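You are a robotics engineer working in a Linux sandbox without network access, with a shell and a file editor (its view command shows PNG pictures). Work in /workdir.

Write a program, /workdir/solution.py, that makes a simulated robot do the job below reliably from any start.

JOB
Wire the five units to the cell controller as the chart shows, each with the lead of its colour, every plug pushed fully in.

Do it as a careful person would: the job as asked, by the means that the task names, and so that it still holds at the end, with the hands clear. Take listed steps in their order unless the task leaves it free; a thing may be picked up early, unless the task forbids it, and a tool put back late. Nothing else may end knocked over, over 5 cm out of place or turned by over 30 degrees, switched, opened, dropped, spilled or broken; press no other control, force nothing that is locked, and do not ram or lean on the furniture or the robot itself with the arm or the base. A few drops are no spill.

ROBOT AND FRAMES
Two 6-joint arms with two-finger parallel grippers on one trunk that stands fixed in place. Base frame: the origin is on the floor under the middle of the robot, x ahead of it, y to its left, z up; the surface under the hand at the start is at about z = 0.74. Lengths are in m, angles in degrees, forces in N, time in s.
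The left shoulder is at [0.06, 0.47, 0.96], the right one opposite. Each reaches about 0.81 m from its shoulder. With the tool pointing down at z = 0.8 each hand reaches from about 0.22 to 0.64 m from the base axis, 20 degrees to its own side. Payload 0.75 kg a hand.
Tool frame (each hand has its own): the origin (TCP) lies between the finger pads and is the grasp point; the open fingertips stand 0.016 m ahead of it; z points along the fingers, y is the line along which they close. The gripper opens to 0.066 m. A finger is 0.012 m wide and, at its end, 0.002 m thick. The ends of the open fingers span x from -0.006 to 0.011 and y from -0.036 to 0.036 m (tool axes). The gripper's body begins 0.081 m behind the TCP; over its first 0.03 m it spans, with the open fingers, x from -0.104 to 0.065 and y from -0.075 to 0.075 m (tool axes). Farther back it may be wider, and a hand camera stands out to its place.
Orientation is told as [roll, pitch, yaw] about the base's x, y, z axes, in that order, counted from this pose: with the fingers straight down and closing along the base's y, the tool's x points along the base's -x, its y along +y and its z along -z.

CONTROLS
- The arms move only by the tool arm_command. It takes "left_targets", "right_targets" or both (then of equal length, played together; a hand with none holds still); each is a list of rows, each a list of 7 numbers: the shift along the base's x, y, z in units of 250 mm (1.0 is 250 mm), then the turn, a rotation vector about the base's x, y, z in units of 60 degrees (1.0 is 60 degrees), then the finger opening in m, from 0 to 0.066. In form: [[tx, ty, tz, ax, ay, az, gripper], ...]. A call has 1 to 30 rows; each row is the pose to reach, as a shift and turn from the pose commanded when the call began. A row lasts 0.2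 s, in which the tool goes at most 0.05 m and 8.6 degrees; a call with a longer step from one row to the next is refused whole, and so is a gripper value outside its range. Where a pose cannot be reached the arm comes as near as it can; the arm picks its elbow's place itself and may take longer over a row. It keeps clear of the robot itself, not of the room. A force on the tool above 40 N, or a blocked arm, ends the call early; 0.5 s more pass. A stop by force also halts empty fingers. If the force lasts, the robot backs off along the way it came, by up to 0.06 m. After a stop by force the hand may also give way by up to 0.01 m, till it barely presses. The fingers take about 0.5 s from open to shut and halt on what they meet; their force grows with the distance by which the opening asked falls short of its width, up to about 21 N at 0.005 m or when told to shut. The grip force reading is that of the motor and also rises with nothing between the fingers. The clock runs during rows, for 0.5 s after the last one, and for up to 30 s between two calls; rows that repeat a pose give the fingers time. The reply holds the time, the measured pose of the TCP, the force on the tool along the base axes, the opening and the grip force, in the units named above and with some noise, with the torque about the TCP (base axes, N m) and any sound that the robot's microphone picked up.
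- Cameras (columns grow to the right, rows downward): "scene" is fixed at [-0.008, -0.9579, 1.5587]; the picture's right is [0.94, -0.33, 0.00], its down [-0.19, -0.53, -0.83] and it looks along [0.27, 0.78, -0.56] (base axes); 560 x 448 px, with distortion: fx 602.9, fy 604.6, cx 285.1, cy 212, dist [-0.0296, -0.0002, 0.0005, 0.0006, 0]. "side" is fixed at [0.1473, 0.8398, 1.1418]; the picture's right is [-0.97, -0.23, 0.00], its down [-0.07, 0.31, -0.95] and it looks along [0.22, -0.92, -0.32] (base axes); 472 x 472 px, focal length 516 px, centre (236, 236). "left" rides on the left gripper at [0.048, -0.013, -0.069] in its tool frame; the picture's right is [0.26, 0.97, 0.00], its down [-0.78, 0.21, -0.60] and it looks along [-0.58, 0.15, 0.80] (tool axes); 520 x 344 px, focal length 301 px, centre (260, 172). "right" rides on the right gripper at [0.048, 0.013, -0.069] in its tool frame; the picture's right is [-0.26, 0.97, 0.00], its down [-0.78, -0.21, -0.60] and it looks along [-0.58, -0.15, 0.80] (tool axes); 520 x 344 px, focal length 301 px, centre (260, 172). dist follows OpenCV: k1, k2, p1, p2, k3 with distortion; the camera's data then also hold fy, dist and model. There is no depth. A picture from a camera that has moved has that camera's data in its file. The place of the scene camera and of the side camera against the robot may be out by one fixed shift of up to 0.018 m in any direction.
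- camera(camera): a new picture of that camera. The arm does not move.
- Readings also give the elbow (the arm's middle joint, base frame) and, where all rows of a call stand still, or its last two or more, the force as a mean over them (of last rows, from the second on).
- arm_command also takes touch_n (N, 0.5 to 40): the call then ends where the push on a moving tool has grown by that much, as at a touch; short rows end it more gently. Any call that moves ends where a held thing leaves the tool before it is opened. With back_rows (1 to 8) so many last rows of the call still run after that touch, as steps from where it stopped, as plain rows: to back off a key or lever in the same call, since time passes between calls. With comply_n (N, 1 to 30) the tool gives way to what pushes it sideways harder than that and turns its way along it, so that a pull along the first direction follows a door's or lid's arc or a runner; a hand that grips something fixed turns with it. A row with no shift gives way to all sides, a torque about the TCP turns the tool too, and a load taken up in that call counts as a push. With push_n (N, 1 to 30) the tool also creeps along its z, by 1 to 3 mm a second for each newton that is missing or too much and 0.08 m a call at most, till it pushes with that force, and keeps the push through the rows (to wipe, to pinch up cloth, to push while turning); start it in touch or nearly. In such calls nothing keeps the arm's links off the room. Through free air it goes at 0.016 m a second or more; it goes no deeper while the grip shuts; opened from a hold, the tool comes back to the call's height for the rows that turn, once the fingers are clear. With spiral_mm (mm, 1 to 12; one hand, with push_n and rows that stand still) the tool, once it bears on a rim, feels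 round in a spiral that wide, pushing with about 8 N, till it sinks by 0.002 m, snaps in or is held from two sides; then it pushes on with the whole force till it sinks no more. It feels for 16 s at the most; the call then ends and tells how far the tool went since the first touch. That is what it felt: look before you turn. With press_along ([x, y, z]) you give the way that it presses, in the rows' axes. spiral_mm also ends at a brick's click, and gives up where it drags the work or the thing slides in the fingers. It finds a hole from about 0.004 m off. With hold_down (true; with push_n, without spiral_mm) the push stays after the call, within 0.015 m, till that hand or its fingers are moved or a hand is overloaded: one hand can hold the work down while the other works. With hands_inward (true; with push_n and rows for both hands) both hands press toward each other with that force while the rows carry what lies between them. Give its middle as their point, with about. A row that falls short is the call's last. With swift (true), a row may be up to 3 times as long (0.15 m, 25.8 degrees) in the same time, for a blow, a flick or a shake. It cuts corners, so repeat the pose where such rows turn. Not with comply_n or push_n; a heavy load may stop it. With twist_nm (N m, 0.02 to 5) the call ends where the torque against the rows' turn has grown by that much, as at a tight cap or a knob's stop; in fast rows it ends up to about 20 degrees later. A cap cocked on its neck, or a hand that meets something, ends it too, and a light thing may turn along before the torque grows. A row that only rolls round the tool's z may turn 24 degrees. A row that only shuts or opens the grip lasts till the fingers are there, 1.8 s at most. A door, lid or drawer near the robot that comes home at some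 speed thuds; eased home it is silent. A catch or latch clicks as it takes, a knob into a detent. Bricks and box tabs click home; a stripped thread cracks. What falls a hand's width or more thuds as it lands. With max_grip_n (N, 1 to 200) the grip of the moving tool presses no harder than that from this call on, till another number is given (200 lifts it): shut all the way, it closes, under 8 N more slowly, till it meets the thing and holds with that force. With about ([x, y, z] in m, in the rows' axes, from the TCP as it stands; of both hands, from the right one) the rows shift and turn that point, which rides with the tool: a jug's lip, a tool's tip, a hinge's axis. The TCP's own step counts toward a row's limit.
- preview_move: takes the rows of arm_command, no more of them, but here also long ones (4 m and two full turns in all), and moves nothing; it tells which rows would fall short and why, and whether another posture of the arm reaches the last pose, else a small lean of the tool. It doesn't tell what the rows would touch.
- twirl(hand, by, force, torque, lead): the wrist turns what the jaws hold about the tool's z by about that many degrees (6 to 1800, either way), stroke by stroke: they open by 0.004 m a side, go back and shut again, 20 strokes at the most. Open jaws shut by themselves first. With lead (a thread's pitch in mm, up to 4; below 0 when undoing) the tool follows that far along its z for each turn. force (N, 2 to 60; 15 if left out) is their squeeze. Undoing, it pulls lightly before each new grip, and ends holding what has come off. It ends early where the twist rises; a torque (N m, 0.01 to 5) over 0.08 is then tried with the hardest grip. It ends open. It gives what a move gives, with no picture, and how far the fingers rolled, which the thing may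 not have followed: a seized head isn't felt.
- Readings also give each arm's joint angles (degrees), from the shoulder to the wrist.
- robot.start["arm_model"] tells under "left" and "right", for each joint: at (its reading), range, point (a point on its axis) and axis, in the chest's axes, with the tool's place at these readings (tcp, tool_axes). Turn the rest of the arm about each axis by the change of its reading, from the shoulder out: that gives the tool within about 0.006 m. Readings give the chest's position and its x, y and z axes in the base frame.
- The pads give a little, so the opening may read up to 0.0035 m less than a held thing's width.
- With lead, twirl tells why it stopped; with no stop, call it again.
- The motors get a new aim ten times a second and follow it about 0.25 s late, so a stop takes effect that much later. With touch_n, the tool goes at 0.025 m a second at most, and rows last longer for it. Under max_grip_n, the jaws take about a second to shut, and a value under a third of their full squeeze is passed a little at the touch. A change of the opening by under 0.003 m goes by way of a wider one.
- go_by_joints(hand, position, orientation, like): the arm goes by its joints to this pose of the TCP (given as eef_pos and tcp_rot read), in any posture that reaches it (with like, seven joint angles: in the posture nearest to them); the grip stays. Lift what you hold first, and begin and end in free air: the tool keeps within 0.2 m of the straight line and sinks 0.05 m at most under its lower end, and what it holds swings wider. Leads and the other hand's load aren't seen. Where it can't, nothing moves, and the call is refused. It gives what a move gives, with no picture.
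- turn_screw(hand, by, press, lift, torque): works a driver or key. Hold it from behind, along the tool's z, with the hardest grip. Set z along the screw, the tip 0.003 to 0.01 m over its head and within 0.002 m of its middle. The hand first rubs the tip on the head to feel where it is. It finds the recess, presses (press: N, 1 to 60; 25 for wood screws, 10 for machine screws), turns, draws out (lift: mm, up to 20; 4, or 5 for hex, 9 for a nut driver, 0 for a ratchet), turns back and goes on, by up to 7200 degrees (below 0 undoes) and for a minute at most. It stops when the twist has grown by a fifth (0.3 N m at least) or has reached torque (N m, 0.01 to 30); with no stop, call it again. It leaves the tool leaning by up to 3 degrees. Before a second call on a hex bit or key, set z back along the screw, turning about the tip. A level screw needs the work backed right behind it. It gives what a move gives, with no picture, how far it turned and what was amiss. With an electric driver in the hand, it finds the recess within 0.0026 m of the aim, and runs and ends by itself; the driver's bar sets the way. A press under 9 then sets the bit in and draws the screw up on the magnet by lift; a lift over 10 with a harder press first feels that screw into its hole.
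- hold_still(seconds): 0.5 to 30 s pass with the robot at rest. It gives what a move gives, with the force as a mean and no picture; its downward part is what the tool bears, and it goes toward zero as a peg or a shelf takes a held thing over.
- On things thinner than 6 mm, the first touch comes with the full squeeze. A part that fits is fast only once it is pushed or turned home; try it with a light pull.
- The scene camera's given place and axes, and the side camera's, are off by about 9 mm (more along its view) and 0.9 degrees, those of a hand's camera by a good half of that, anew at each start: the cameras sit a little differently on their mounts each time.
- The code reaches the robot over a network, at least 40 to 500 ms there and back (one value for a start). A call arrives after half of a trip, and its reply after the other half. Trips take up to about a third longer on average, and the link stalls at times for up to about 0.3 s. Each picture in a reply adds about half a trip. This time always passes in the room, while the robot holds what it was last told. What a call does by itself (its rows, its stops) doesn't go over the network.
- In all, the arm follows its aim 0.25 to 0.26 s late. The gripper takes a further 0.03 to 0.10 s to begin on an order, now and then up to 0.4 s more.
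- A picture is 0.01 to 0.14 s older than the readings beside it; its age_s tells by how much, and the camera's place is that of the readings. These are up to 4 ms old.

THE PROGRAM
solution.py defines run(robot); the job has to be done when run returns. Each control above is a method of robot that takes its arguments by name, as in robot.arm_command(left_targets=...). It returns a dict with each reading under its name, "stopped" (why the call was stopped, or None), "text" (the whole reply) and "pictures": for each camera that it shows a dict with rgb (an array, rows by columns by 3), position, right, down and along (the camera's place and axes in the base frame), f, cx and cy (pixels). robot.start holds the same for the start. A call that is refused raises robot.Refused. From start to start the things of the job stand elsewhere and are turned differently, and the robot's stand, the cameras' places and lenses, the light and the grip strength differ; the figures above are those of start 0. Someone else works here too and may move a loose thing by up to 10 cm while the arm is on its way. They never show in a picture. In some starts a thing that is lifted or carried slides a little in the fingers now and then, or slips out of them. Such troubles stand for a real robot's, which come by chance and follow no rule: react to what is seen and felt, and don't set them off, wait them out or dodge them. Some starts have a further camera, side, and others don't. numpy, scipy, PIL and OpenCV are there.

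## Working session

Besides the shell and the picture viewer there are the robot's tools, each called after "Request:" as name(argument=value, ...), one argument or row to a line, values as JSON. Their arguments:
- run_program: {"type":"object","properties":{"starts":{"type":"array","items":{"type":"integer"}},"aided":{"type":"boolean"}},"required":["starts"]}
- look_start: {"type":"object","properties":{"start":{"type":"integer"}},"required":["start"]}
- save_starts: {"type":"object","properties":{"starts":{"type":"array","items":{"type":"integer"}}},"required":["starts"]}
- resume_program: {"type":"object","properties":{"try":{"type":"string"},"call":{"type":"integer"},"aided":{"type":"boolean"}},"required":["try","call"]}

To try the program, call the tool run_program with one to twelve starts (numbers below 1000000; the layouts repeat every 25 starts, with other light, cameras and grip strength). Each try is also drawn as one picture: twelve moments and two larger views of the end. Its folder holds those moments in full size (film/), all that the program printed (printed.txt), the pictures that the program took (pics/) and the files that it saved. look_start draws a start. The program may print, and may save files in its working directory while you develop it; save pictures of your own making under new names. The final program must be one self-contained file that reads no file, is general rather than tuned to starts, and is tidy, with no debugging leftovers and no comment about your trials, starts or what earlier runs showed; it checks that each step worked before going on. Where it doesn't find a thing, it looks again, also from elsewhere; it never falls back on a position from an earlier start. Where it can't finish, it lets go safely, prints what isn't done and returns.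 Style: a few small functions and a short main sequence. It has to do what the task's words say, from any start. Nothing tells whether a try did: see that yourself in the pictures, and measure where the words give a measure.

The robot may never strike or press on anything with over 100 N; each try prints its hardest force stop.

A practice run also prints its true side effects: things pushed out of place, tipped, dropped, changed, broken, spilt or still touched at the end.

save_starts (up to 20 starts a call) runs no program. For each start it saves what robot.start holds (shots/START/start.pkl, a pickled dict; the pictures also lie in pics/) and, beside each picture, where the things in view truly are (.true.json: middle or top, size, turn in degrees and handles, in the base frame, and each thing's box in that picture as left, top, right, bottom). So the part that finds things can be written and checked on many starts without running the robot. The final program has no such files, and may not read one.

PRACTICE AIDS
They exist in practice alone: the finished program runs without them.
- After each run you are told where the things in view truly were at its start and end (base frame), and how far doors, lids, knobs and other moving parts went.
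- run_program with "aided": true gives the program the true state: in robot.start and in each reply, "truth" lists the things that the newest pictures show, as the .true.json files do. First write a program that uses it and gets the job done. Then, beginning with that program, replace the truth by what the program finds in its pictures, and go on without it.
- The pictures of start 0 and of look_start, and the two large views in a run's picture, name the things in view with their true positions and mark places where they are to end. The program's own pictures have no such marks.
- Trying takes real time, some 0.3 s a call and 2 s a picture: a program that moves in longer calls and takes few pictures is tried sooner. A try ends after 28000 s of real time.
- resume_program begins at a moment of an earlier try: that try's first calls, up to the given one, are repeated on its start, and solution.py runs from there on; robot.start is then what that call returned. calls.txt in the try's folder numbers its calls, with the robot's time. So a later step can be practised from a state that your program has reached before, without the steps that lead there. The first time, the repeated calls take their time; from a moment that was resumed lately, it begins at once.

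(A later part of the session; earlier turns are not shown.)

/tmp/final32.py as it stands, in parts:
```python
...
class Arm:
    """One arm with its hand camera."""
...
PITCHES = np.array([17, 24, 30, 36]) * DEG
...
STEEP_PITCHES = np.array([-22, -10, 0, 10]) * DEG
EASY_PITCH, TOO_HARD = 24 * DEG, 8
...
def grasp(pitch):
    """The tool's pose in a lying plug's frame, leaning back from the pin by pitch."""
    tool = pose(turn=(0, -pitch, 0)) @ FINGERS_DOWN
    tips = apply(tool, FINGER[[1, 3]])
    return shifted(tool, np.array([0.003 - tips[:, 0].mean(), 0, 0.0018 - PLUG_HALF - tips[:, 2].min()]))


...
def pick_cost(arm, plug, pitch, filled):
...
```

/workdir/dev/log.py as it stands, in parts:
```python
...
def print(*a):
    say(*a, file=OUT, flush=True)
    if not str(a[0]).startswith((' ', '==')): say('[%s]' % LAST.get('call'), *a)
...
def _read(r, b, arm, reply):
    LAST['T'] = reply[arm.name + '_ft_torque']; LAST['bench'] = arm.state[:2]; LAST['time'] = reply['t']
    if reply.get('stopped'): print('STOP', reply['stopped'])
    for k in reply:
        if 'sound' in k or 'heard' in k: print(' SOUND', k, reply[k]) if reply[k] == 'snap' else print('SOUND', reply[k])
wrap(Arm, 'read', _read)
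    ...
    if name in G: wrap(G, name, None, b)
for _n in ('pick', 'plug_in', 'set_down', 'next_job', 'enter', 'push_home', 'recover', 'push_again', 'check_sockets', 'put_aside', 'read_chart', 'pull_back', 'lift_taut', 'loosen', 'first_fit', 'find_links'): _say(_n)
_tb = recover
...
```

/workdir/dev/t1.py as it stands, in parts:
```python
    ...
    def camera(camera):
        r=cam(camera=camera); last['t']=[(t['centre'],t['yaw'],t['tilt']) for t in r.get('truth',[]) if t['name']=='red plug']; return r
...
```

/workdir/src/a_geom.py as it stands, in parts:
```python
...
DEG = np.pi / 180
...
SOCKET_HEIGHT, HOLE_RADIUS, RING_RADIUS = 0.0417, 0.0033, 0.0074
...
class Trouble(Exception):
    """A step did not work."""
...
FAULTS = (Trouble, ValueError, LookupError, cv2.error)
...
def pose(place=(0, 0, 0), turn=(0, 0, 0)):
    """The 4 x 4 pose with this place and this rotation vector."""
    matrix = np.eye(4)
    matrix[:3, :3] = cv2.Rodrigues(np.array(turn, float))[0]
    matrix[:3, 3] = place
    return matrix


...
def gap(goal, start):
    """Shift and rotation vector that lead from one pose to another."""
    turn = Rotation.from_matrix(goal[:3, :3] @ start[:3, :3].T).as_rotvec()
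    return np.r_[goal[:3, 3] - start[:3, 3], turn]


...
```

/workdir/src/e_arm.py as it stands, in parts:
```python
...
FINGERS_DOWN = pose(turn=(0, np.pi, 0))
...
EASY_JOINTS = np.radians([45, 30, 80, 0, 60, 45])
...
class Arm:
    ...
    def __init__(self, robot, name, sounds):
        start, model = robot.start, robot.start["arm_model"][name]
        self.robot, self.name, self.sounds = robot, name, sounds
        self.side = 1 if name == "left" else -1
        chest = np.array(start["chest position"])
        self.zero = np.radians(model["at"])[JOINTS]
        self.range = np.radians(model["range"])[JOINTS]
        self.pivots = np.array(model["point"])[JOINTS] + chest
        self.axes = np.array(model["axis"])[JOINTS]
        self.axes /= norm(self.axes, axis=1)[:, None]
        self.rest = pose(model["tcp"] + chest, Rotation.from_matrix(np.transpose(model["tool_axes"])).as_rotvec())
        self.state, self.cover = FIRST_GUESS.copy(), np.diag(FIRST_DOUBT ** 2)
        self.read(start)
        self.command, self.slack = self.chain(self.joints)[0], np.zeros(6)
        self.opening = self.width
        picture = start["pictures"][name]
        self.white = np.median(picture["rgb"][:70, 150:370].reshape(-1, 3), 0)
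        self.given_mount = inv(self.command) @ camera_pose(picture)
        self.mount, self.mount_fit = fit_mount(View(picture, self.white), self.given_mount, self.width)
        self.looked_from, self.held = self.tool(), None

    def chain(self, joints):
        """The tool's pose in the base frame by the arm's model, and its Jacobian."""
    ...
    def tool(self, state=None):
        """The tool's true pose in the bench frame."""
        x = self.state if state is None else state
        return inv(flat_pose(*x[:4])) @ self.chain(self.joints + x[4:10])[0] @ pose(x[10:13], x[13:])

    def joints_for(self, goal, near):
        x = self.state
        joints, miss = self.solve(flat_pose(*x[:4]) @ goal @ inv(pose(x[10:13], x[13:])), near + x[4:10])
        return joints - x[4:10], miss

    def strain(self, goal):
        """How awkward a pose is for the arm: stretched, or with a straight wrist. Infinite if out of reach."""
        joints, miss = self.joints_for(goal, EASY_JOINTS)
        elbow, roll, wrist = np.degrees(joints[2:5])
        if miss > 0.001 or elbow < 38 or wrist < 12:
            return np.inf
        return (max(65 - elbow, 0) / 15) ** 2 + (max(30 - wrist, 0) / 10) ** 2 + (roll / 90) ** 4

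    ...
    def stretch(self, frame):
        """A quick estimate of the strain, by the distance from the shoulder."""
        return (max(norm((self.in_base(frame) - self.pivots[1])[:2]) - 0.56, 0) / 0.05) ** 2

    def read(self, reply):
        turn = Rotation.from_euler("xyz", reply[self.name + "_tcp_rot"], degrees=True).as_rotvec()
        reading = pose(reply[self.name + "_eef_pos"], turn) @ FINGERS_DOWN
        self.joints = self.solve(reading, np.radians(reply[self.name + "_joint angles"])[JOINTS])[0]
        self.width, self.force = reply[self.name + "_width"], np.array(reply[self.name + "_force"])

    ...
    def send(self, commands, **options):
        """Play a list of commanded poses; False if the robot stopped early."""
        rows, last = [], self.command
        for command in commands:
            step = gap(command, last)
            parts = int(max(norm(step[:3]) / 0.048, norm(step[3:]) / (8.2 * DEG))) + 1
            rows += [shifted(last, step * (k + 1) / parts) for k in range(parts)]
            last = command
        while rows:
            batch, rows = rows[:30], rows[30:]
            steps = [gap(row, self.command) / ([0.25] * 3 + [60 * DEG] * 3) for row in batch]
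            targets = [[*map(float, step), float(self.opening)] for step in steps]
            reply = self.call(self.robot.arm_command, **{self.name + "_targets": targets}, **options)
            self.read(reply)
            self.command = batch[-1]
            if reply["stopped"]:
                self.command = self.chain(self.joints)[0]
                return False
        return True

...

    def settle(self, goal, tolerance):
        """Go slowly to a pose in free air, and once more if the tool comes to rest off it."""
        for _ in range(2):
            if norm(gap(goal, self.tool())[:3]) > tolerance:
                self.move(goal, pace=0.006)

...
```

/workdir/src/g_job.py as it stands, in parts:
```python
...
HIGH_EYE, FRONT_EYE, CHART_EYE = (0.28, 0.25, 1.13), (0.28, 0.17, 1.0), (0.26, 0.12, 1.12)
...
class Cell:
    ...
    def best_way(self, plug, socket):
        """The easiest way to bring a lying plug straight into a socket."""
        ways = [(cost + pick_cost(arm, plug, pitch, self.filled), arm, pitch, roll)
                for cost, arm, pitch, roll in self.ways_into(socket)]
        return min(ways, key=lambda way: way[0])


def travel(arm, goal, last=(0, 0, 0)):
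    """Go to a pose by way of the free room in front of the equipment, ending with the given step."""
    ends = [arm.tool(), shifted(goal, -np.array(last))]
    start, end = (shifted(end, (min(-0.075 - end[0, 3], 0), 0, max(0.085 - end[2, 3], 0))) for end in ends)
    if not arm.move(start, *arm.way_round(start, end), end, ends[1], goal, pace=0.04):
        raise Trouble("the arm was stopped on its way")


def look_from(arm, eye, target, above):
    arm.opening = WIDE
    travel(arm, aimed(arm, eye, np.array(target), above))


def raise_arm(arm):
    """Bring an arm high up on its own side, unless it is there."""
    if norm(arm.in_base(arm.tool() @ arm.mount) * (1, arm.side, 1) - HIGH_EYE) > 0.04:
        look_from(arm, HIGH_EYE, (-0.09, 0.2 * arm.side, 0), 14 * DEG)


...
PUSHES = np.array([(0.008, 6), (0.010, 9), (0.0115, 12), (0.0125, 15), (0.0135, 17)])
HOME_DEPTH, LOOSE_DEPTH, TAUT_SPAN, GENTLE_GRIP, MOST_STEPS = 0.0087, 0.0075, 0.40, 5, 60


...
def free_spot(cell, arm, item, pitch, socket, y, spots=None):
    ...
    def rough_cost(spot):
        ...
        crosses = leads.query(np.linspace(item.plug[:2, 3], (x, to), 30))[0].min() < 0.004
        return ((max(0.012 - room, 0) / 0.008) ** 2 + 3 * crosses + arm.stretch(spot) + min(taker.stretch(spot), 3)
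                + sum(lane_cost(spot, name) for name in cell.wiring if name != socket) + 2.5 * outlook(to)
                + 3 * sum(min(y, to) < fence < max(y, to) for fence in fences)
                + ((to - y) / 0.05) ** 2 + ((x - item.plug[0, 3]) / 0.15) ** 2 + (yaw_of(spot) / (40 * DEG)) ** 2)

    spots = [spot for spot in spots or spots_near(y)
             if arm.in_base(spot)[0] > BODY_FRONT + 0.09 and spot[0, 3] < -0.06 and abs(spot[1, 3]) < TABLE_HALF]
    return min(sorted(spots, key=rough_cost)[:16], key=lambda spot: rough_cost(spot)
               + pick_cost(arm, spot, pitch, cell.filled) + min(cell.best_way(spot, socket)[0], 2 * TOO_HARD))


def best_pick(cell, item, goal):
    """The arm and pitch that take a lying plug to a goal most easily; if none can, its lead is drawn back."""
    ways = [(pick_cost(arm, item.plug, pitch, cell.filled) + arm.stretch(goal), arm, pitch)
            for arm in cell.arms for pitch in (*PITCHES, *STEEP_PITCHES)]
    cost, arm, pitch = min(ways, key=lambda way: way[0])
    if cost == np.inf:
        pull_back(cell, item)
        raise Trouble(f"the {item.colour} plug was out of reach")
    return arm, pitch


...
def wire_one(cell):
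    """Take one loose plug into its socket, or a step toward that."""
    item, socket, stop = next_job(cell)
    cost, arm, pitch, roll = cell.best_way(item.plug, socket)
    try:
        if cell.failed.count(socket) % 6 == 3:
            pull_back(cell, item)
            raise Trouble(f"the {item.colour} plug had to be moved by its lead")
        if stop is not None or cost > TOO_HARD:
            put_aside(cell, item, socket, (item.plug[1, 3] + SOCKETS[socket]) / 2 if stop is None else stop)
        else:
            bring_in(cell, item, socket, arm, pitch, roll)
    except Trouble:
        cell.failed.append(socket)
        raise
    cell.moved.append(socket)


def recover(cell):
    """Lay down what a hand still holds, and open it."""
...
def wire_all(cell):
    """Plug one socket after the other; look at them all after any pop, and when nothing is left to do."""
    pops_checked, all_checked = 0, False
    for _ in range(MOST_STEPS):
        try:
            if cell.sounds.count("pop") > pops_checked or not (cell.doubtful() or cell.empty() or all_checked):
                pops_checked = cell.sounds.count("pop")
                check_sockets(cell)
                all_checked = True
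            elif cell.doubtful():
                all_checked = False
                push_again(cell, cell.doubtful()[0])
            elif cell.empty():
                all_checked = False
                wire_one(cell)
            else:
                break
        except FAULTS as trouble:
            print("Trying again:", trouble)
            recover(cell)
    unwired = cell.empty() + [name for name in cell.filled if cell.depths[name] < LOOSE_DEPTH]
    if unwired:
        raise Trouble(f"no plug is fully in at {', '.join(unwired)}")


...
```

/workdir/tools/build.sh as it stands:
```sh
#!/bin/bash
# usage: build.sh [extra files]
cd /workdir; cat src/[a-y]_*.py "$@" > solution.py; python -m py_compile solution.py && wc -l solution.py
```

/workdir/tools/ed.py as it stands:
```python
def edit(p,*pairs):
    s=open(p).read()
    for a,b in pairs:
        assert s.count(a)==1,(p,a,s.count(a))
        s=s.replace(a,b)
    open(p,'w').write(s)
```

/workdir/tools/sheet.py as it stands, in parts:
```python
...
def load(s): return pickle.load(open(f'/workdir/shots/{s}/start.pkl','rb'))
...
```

```bash
cd /workdir && grep -n "FAULTS\|class Trouble" -A2 src/a_geom.py | head -20; cat > tools/st.py <<'E'
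import pickle, glob, numpy as np
np.set_printoptions(precision=1,suppress=True,linewidth=200)
for f in sorted(glob.glob('runs/03[12]*/log.pkl')):
    L=pickle.load(open(f,'rb'))
    for a in ('left','right'):
        M=[m for m in L['moves'] if m['arm']==a]
        for i,m in enumerate(M):
            if not m['ok']:
                b=np.degrees([x['slack0'] for x in M[max(0,i-40):i]]); c=np.degrees([x['slack0'] for x in M[i+4:i+44]])
                print(f[5:18],a,i,len(M),'before',np.median(b,0),'after',np.median(c,0) if len(c) else '', 'miss', np.degrees(M[i+2]['q']-M[i+2]['goal']))
E
python tools/st.py
```

```text
51:class Trouble(Exception):
52-    """A step did not work."""
53-
--
56:FAULTS = (Trouble, ValueError, LookupError, cv2.error)
57-
58-
031_start310/ left 133 190 before [ 0.1  0.3 -2.2  0.   1.1  0. ] after [-0.1  0.8 -0.3 -0.7 -0.9  0.6] miss [-0.2  0.8 -3.6  2.5  2.  -3.2]
031_start311/ right 172 184 before [ 0.  -0.6 -1.1  0.6  0.8 -0.8] after [ 0.2 -0.4  1.5 -0.5 -0.8  1.9] miss [-0.1  0.3 -2.5  1.2  1.4 -1.6]
031_start320/ right 53 127 before [ 0.1  0.2 -1.9  0.6  0.9 -0.4] after [-0.1  0.1 -0.   0.1 -0.5  0.2] miss [ 0.2  0.6 -2.5 -0.3  1.6 -0.4]
032_start321/ left 168 208 before [-0.  -0.1 -2.1  0.4  1.3 -0.4] after [-0.   0.4 -0.4 -0.2 -0.5  0.2] miss [-0.   1.  -3.1  0.5  2.1 -0.6]
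032_start322/ left 156 162 before [-0.1  0.  -1.3  0.   0.7 -0.2] after [ 0.2 -0.5  2.  -0.9 -0.8  0.9] miss [-0.2  0.9 -2.1  0.7  0.5 -1.3]
032_start328/ left 92 151 before [ 0.1  0.1 -1.3  0.1  0.6  0.1] after [ 0.1 -0.1 -0.2  0.1 -0.1  0.1] miss [-0.3  0.4 -1.6  0.6  0.5 -1.5]
032_start328/ right 111 187 before [ 0.  -0.1 -1.5  0.6  0.6 -0.4] after [-0.   0.4 -0.2 -0.4 -0.3  0.5] miss [-0.3  1.  -3.   1.5  1.1 -1.6]
032_start345/ left 155 172 before [ 0.2  0.1 -1.7 -0.   1.1  0.1] after [ 0.1 -0.1  0.3 -0.7 -0.3  0.9] miss [ 0.2  0.5 -1.7 -0.6  0.6  0.3]
```

```bash
cd /workdir && cat tools/ed.py && sed -n 1,20p src/a_geom.py && cat > /tmp/e.py <<'E'
exec(open('tools/ed.py').read())
edit('src/e_arm.py',
("""        self.looked_from, self.held = self.tool(), None
""","""        self.looked_from, self.held, self.stops = self.tool(), None, 0
"""),
("if miss > 0.001 or elbow < 38 or wrist < 12:","if miss > 0.001 or elbow < 38 or wrist < 12 or abs(roll) > 125:"),
('''"""Play a list of commanded poses; False if the robot stopped early."""''','''"""Play a list of commanded poses; False if the arm was stopped or fell short of one."""'''),
("""            if reply["stopped"]:
                self.command = self.chain(self.joints)[0]
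                return False
""","""            astray = norm(gap(self.command, self.chain(self.joints)[0])[:3]) > 0.06
            if reply["stopped"] or "out of reach" in reply["text"] or astray:
                self.command = self.chain(self.joints + self.slack)[0]
                return False
"""),
('''    def settle(self, goal, tolerance):
''','''    def swing(self, goal):
        """Go by the joints to the easy posture for a pose, which also leads out of a straight wrist."""
        joints = self.joints_for(goal, EASY_JOINTS)[0]
        path = np.linspace(self.joints, joints, int(abs(joints - self.joints).max() / (4 * DEG)) + 3)
        return self.send([self.chain(aim + self.slack)[0] for aim in path[1:]])

    def settle(self, goal, tolerance):
'''))
edit('src/g_job.py',
('''def travel(arm, goal, last=(0, 0, 0)):
''','''def back_out(arm):
    """Bring an arm that was stopped up into the free room, with its fingers down."""
    arm.stops += 1
    x, y, z = arm.tool()[:3, 3]
    for _ in range(2):
        if arm.swing(pose((np.clip(x, -0.16, -0.1), y, max(z, 0.16))) @ FINGERS_DOWN):
            return


def travel(arm, goal, last=(0, 0, 0)):
'''),
('''pace=0.04):
        raise Trouble("the arm was stopped on its way")''','''pace=0.04):
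        back_out(arm)
        raise Trouble("the arm was stopped on its way")'''),
('''    return min(sorted(spots, key=rough_cost)[:16], key=lambda spot: rough_cost(spot)
               + pick_cost(arm, spot, pitch, cell.filled) + min(cell.best_way(spot, socket)[0], 2 * TOO_HARD))
''','''    in_reach = (spot for spot in sorted(spots, key=rough_cost) if pick_cost(arm, spot, pitch, cell.filled) < np.inf)
    return min(islice(in_reach, 16), key=lambda spot: rough_cost(spot)
               + pick_cost(arm, spot, pitch, cell.filled) + min(cell.best_way(spot, socket)[0], 2 * TOO_HARD))
'''),
('''    ways = [(pick_cost(arm, item.plug, pitch, cell.filled) + arm.stretch(goal), arm, pitch)
            for arm in cell.arms for pitch in (*PITCHES, *STEEP_PITCHES)]
''','''    ways = [(pick_cost(arm, item.plug, pitch, cell.filled) + arm.stretch(goal)
             + min(arm.strain(goal @ grasp(pitch)), TOO_HARD) / 2, arm, pitch)
            for arm in cell.arms for pitch in (*PITCHES, *STEEP_PITCHES)]
'''),
('''            print("Trying again:", trouble)
            recover(cell)
''','''            print("A step failed:", trouble)
            recover(cell)
            if sum(arm.stops for arm in cell.arms) >= MOST_STOPS:
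                break
'''),
("HOME_DEPTH, LOOSE_DEPTH, TAUT_SPAN, GENTLE_GRIP, MOST_STEPS = 0.0087, 0.0075, 0.40, 5, 60\n",
 "HOME_DEPTH, LOOSE_DEPTH, TAUT_SPAN, GENTLE_GRIP = 0.0087, 0.0075, 0.40, 5\nMOST_STEPS, MOST_STOPS = 60, 5\n"))
E
python /tmp/e.py; grep -n "itertools" src/*.py
```

```text
def edit(p,*pairs):
    s=open(p).read()
    for a,b in pairs:
        assert s.count(a)==1,(p,a,s.count(a))
        s=s.replace(a,b)
    open(p,'w').write(s)
"""Wire five units to the cell controller as the chart shows.

All places are in the bench frame: its origin lies on the table under the middle
of the controller's front face, x points into that face, y to the left and z up.
Each arm learns where it stands in that frame from its own hand camera.
"""
from contextlib import suppress
from copy import copy
from functools import lru_cache
from itertools import pairwise, permutations, product

import cv2
import numpy as np
from numpy.linalg import inv, norm
from scipy.ndimage import gaussian_filter1d, label, median_filter
from scipy.spatial import KDTree
from scipy.spatial.transform import Rotation

MM = 0.001
DEG = np.pi / 180
src/a_geom.py:10:from itertools import pairwise, permutations, product
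```

```bash
cd /workdir && cat > /tmp/e.py <<'E'
exec(open('tools/ed.py').read())
edit('src/a_geom.py',("import pairwise,","import islice, pairwise,"))
edit('src/g_job.py',("""    except Trouble:
        cell.failed.append(socket)""","""    except FAULTS:
        cell.failed.append(socket)"""))
edit('dev/log.py',("""    if reply.get('stopped'): print('STOP', reply['stopped'])
""","""    if reply.get('stopped'): print('STOP', reply['stopped'])
    if 'out of reach' in reply['text']: print('SHORT', [v for k, v in reply.items() if 'reach' in k])
"""),("'first_fit', 'find_links')","'first_fit', 'find_links', 'back_out')"))
E
python /tmp/e.py; cat > dev/unfold.py <<'E'


def run(robot):
    np.set_printoptions(precision=3, suppress=True, linewidth=200)
    s = dict(robot.start)
    s['pictures'] = robot.camera(camera='left')['pictures']
    class W:
        start = s; Refused = robot.Refused
        def __getattr__(self, n):
            def f(**k):
                r = getattr(robot, n)(**k)
                print(n, r['left_eef_pos'], r['left_tcp_rot'], r['left_joint angles'], r['stopped'], [v for k, v in r.items() if 'reach' in k], r['left_force'])
                return r
            return f
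    arm = Arm(W(), 'left', [])
    arm.state[:4] = 0.53, 0.08, 0.74, 0
    for i in range(3):
        try:
            raise_arm(arm); print('raised', arm.slack / DEG, arm.stops)
        except Trouble as t: print(t)
    look_from(arm, FRONT_EYE, (0, 0, SOCKET_HEIGHT), 17 * DEG); print(arm.slack / DEG)
    raise_arm(arm); print(arm.slack / DEG)
E
tools/build.sh dev/unfold.py
```

```text
1892 solution.py
```

Request:
resume_program(
  try="033_start409",
  call=163,
)

```text
start 409: the program ran to its end; ended at 265 s after 6 calls; force stops 0; side effects: none; picture: runs/035_start409/film.png
truly, at the start (base frame, m): blue lead middle [0.293, 0.323, 0.743]; blue plug middle [0.397, 0.413, 0.747], turned -65.0 degrees; blue plug middle [0.426, 0.349, 0.747], turned -66.0 degrees; red lead middle [0.288, 0.249, 0.743]; red plug middle [0.423, 0.231, 0.747], turned -111.0 degrees; red plug middle [0.397, 0.166, 0.747], turned -112.0 degrees; black lead middle [0.276, 0.002, 0.744]; black plug middle [0.381, 0.09, 0.747], turned -66.0 degrees; black plug middle [0.409, 0.025, 0.748], turned -64.0 degrees; yellow lead middle [0.278, -0.025, 0.743]; yellow plug middle [0.42, -0.021, 0.747], turned -104.0 degrees; yellow plug middle [0.39, -0.087, 0.747], turned -98.0 degrees; green lead middle [0.284, -0.167, 0.743]; green plug middle [0.42, -0.176, 0.747], turned -109.0 degrees; green plug middle [0.397, -0.242, 0.747], turned -109.0 degrees; wiring chart middle [0.717, 0.11, 0.873], turned -96.0 degrees
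truly, at the end (base frame, m): blue lead middle [0.268, 0.418, 0.743]; blue plug middle [0.41, 0.491, 0.747], turned -80.0 degrees; blue plug middle [0.352, 0.455, 0.747], turned -61.0 degrees; red lead middle [0.221, 0.196, 0.743]; red plug middle [0.344, 0.162, 0.747], turned -116.0 degrees; red plug middle [0.328, 0.11, 0.747], turned -99.0 degrees; black lead middle [0.276, 0.002, 0.744]; black plug middle [0.381, 0.09, 0.747], turned -66.0 degrees; black plug middle [0.409, 0.025, 0.748], turned -64.0 degrees; yellow lead middle [0.278, -0.025, 0.743]; yellow plug middle [0.42, -0.021, 0.747], turned -104.0 degrees; yellow plug middle [0.39, -0.087, 0.747], turned -98.0 degrees; green lead middle [0.284, -0.167, 0.743]; green plug middle [0.42, -0.176, 0.747], turned -109.0 degrees; green plug middle [0.397, -0.242, 0.747], turned -109.0 degrees
arm_command [0.3302, 0.4489, 0.7891] [0.3, -21.3, 0.3] [6.5, 5.2, 0.0, 152.8, -71.4, 2.9, 77.7] None ["row 1 (row 1: the arm can't take that pose from this posture; short by 0.044 m and 1.0 degrees)"] [9.4, 1.2, -4.1]
arm_command [0.3683, 0.4493, 0.8919] [0.4, 0.9, 0.3] [4.0, 0.8, 0.0, 123.2, -0.4, 57.0, 4.5] None [] [-0.5, -1.4, -9.9]
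the arm was stopped on its way
arm_command [0.3335, 0.2605, 1.0487] [3.5, 0.7, -13.2] [39.1, -1.4, 0.0, 93.9, -2.8, 89.7, 25.9] None [] [-5.8, 6.3, -6.0]
raised [ 0.107  0.    -0.052  0.254  0.61   0.109] 1
raised [ 0.107  0.    -0.052  0.254  0.61   0.109] 1
arm_command [0.3648, 0.1505, 0.9598] [-2.9, -31.5, -22.4] [51.9, 2.4, 0.0, 112.7, -20.6, 37.3, 42.0] None [] [1.4, -2.5, 3.7]
[0.488 0.    0.221 0.088 0.218 0.403]
arm_command [0.3307, 0.2571, 1.0479] [4.1, 1.4, -13.1] [39.9, -0.8, 0.0, 93.4, -3.0, 90.5, 26.8] None [] [-7.5, 4.8, -7.3]
[-0.004  0.     0.221  0.526  0.218 -0.324]
```

```bash
cd /workdir && mkdir -p old/v33 && cp src/* old/v33/ 2>/dev/null; tools/build.sh dev/log.py
```

```text
1958 solution.py
```

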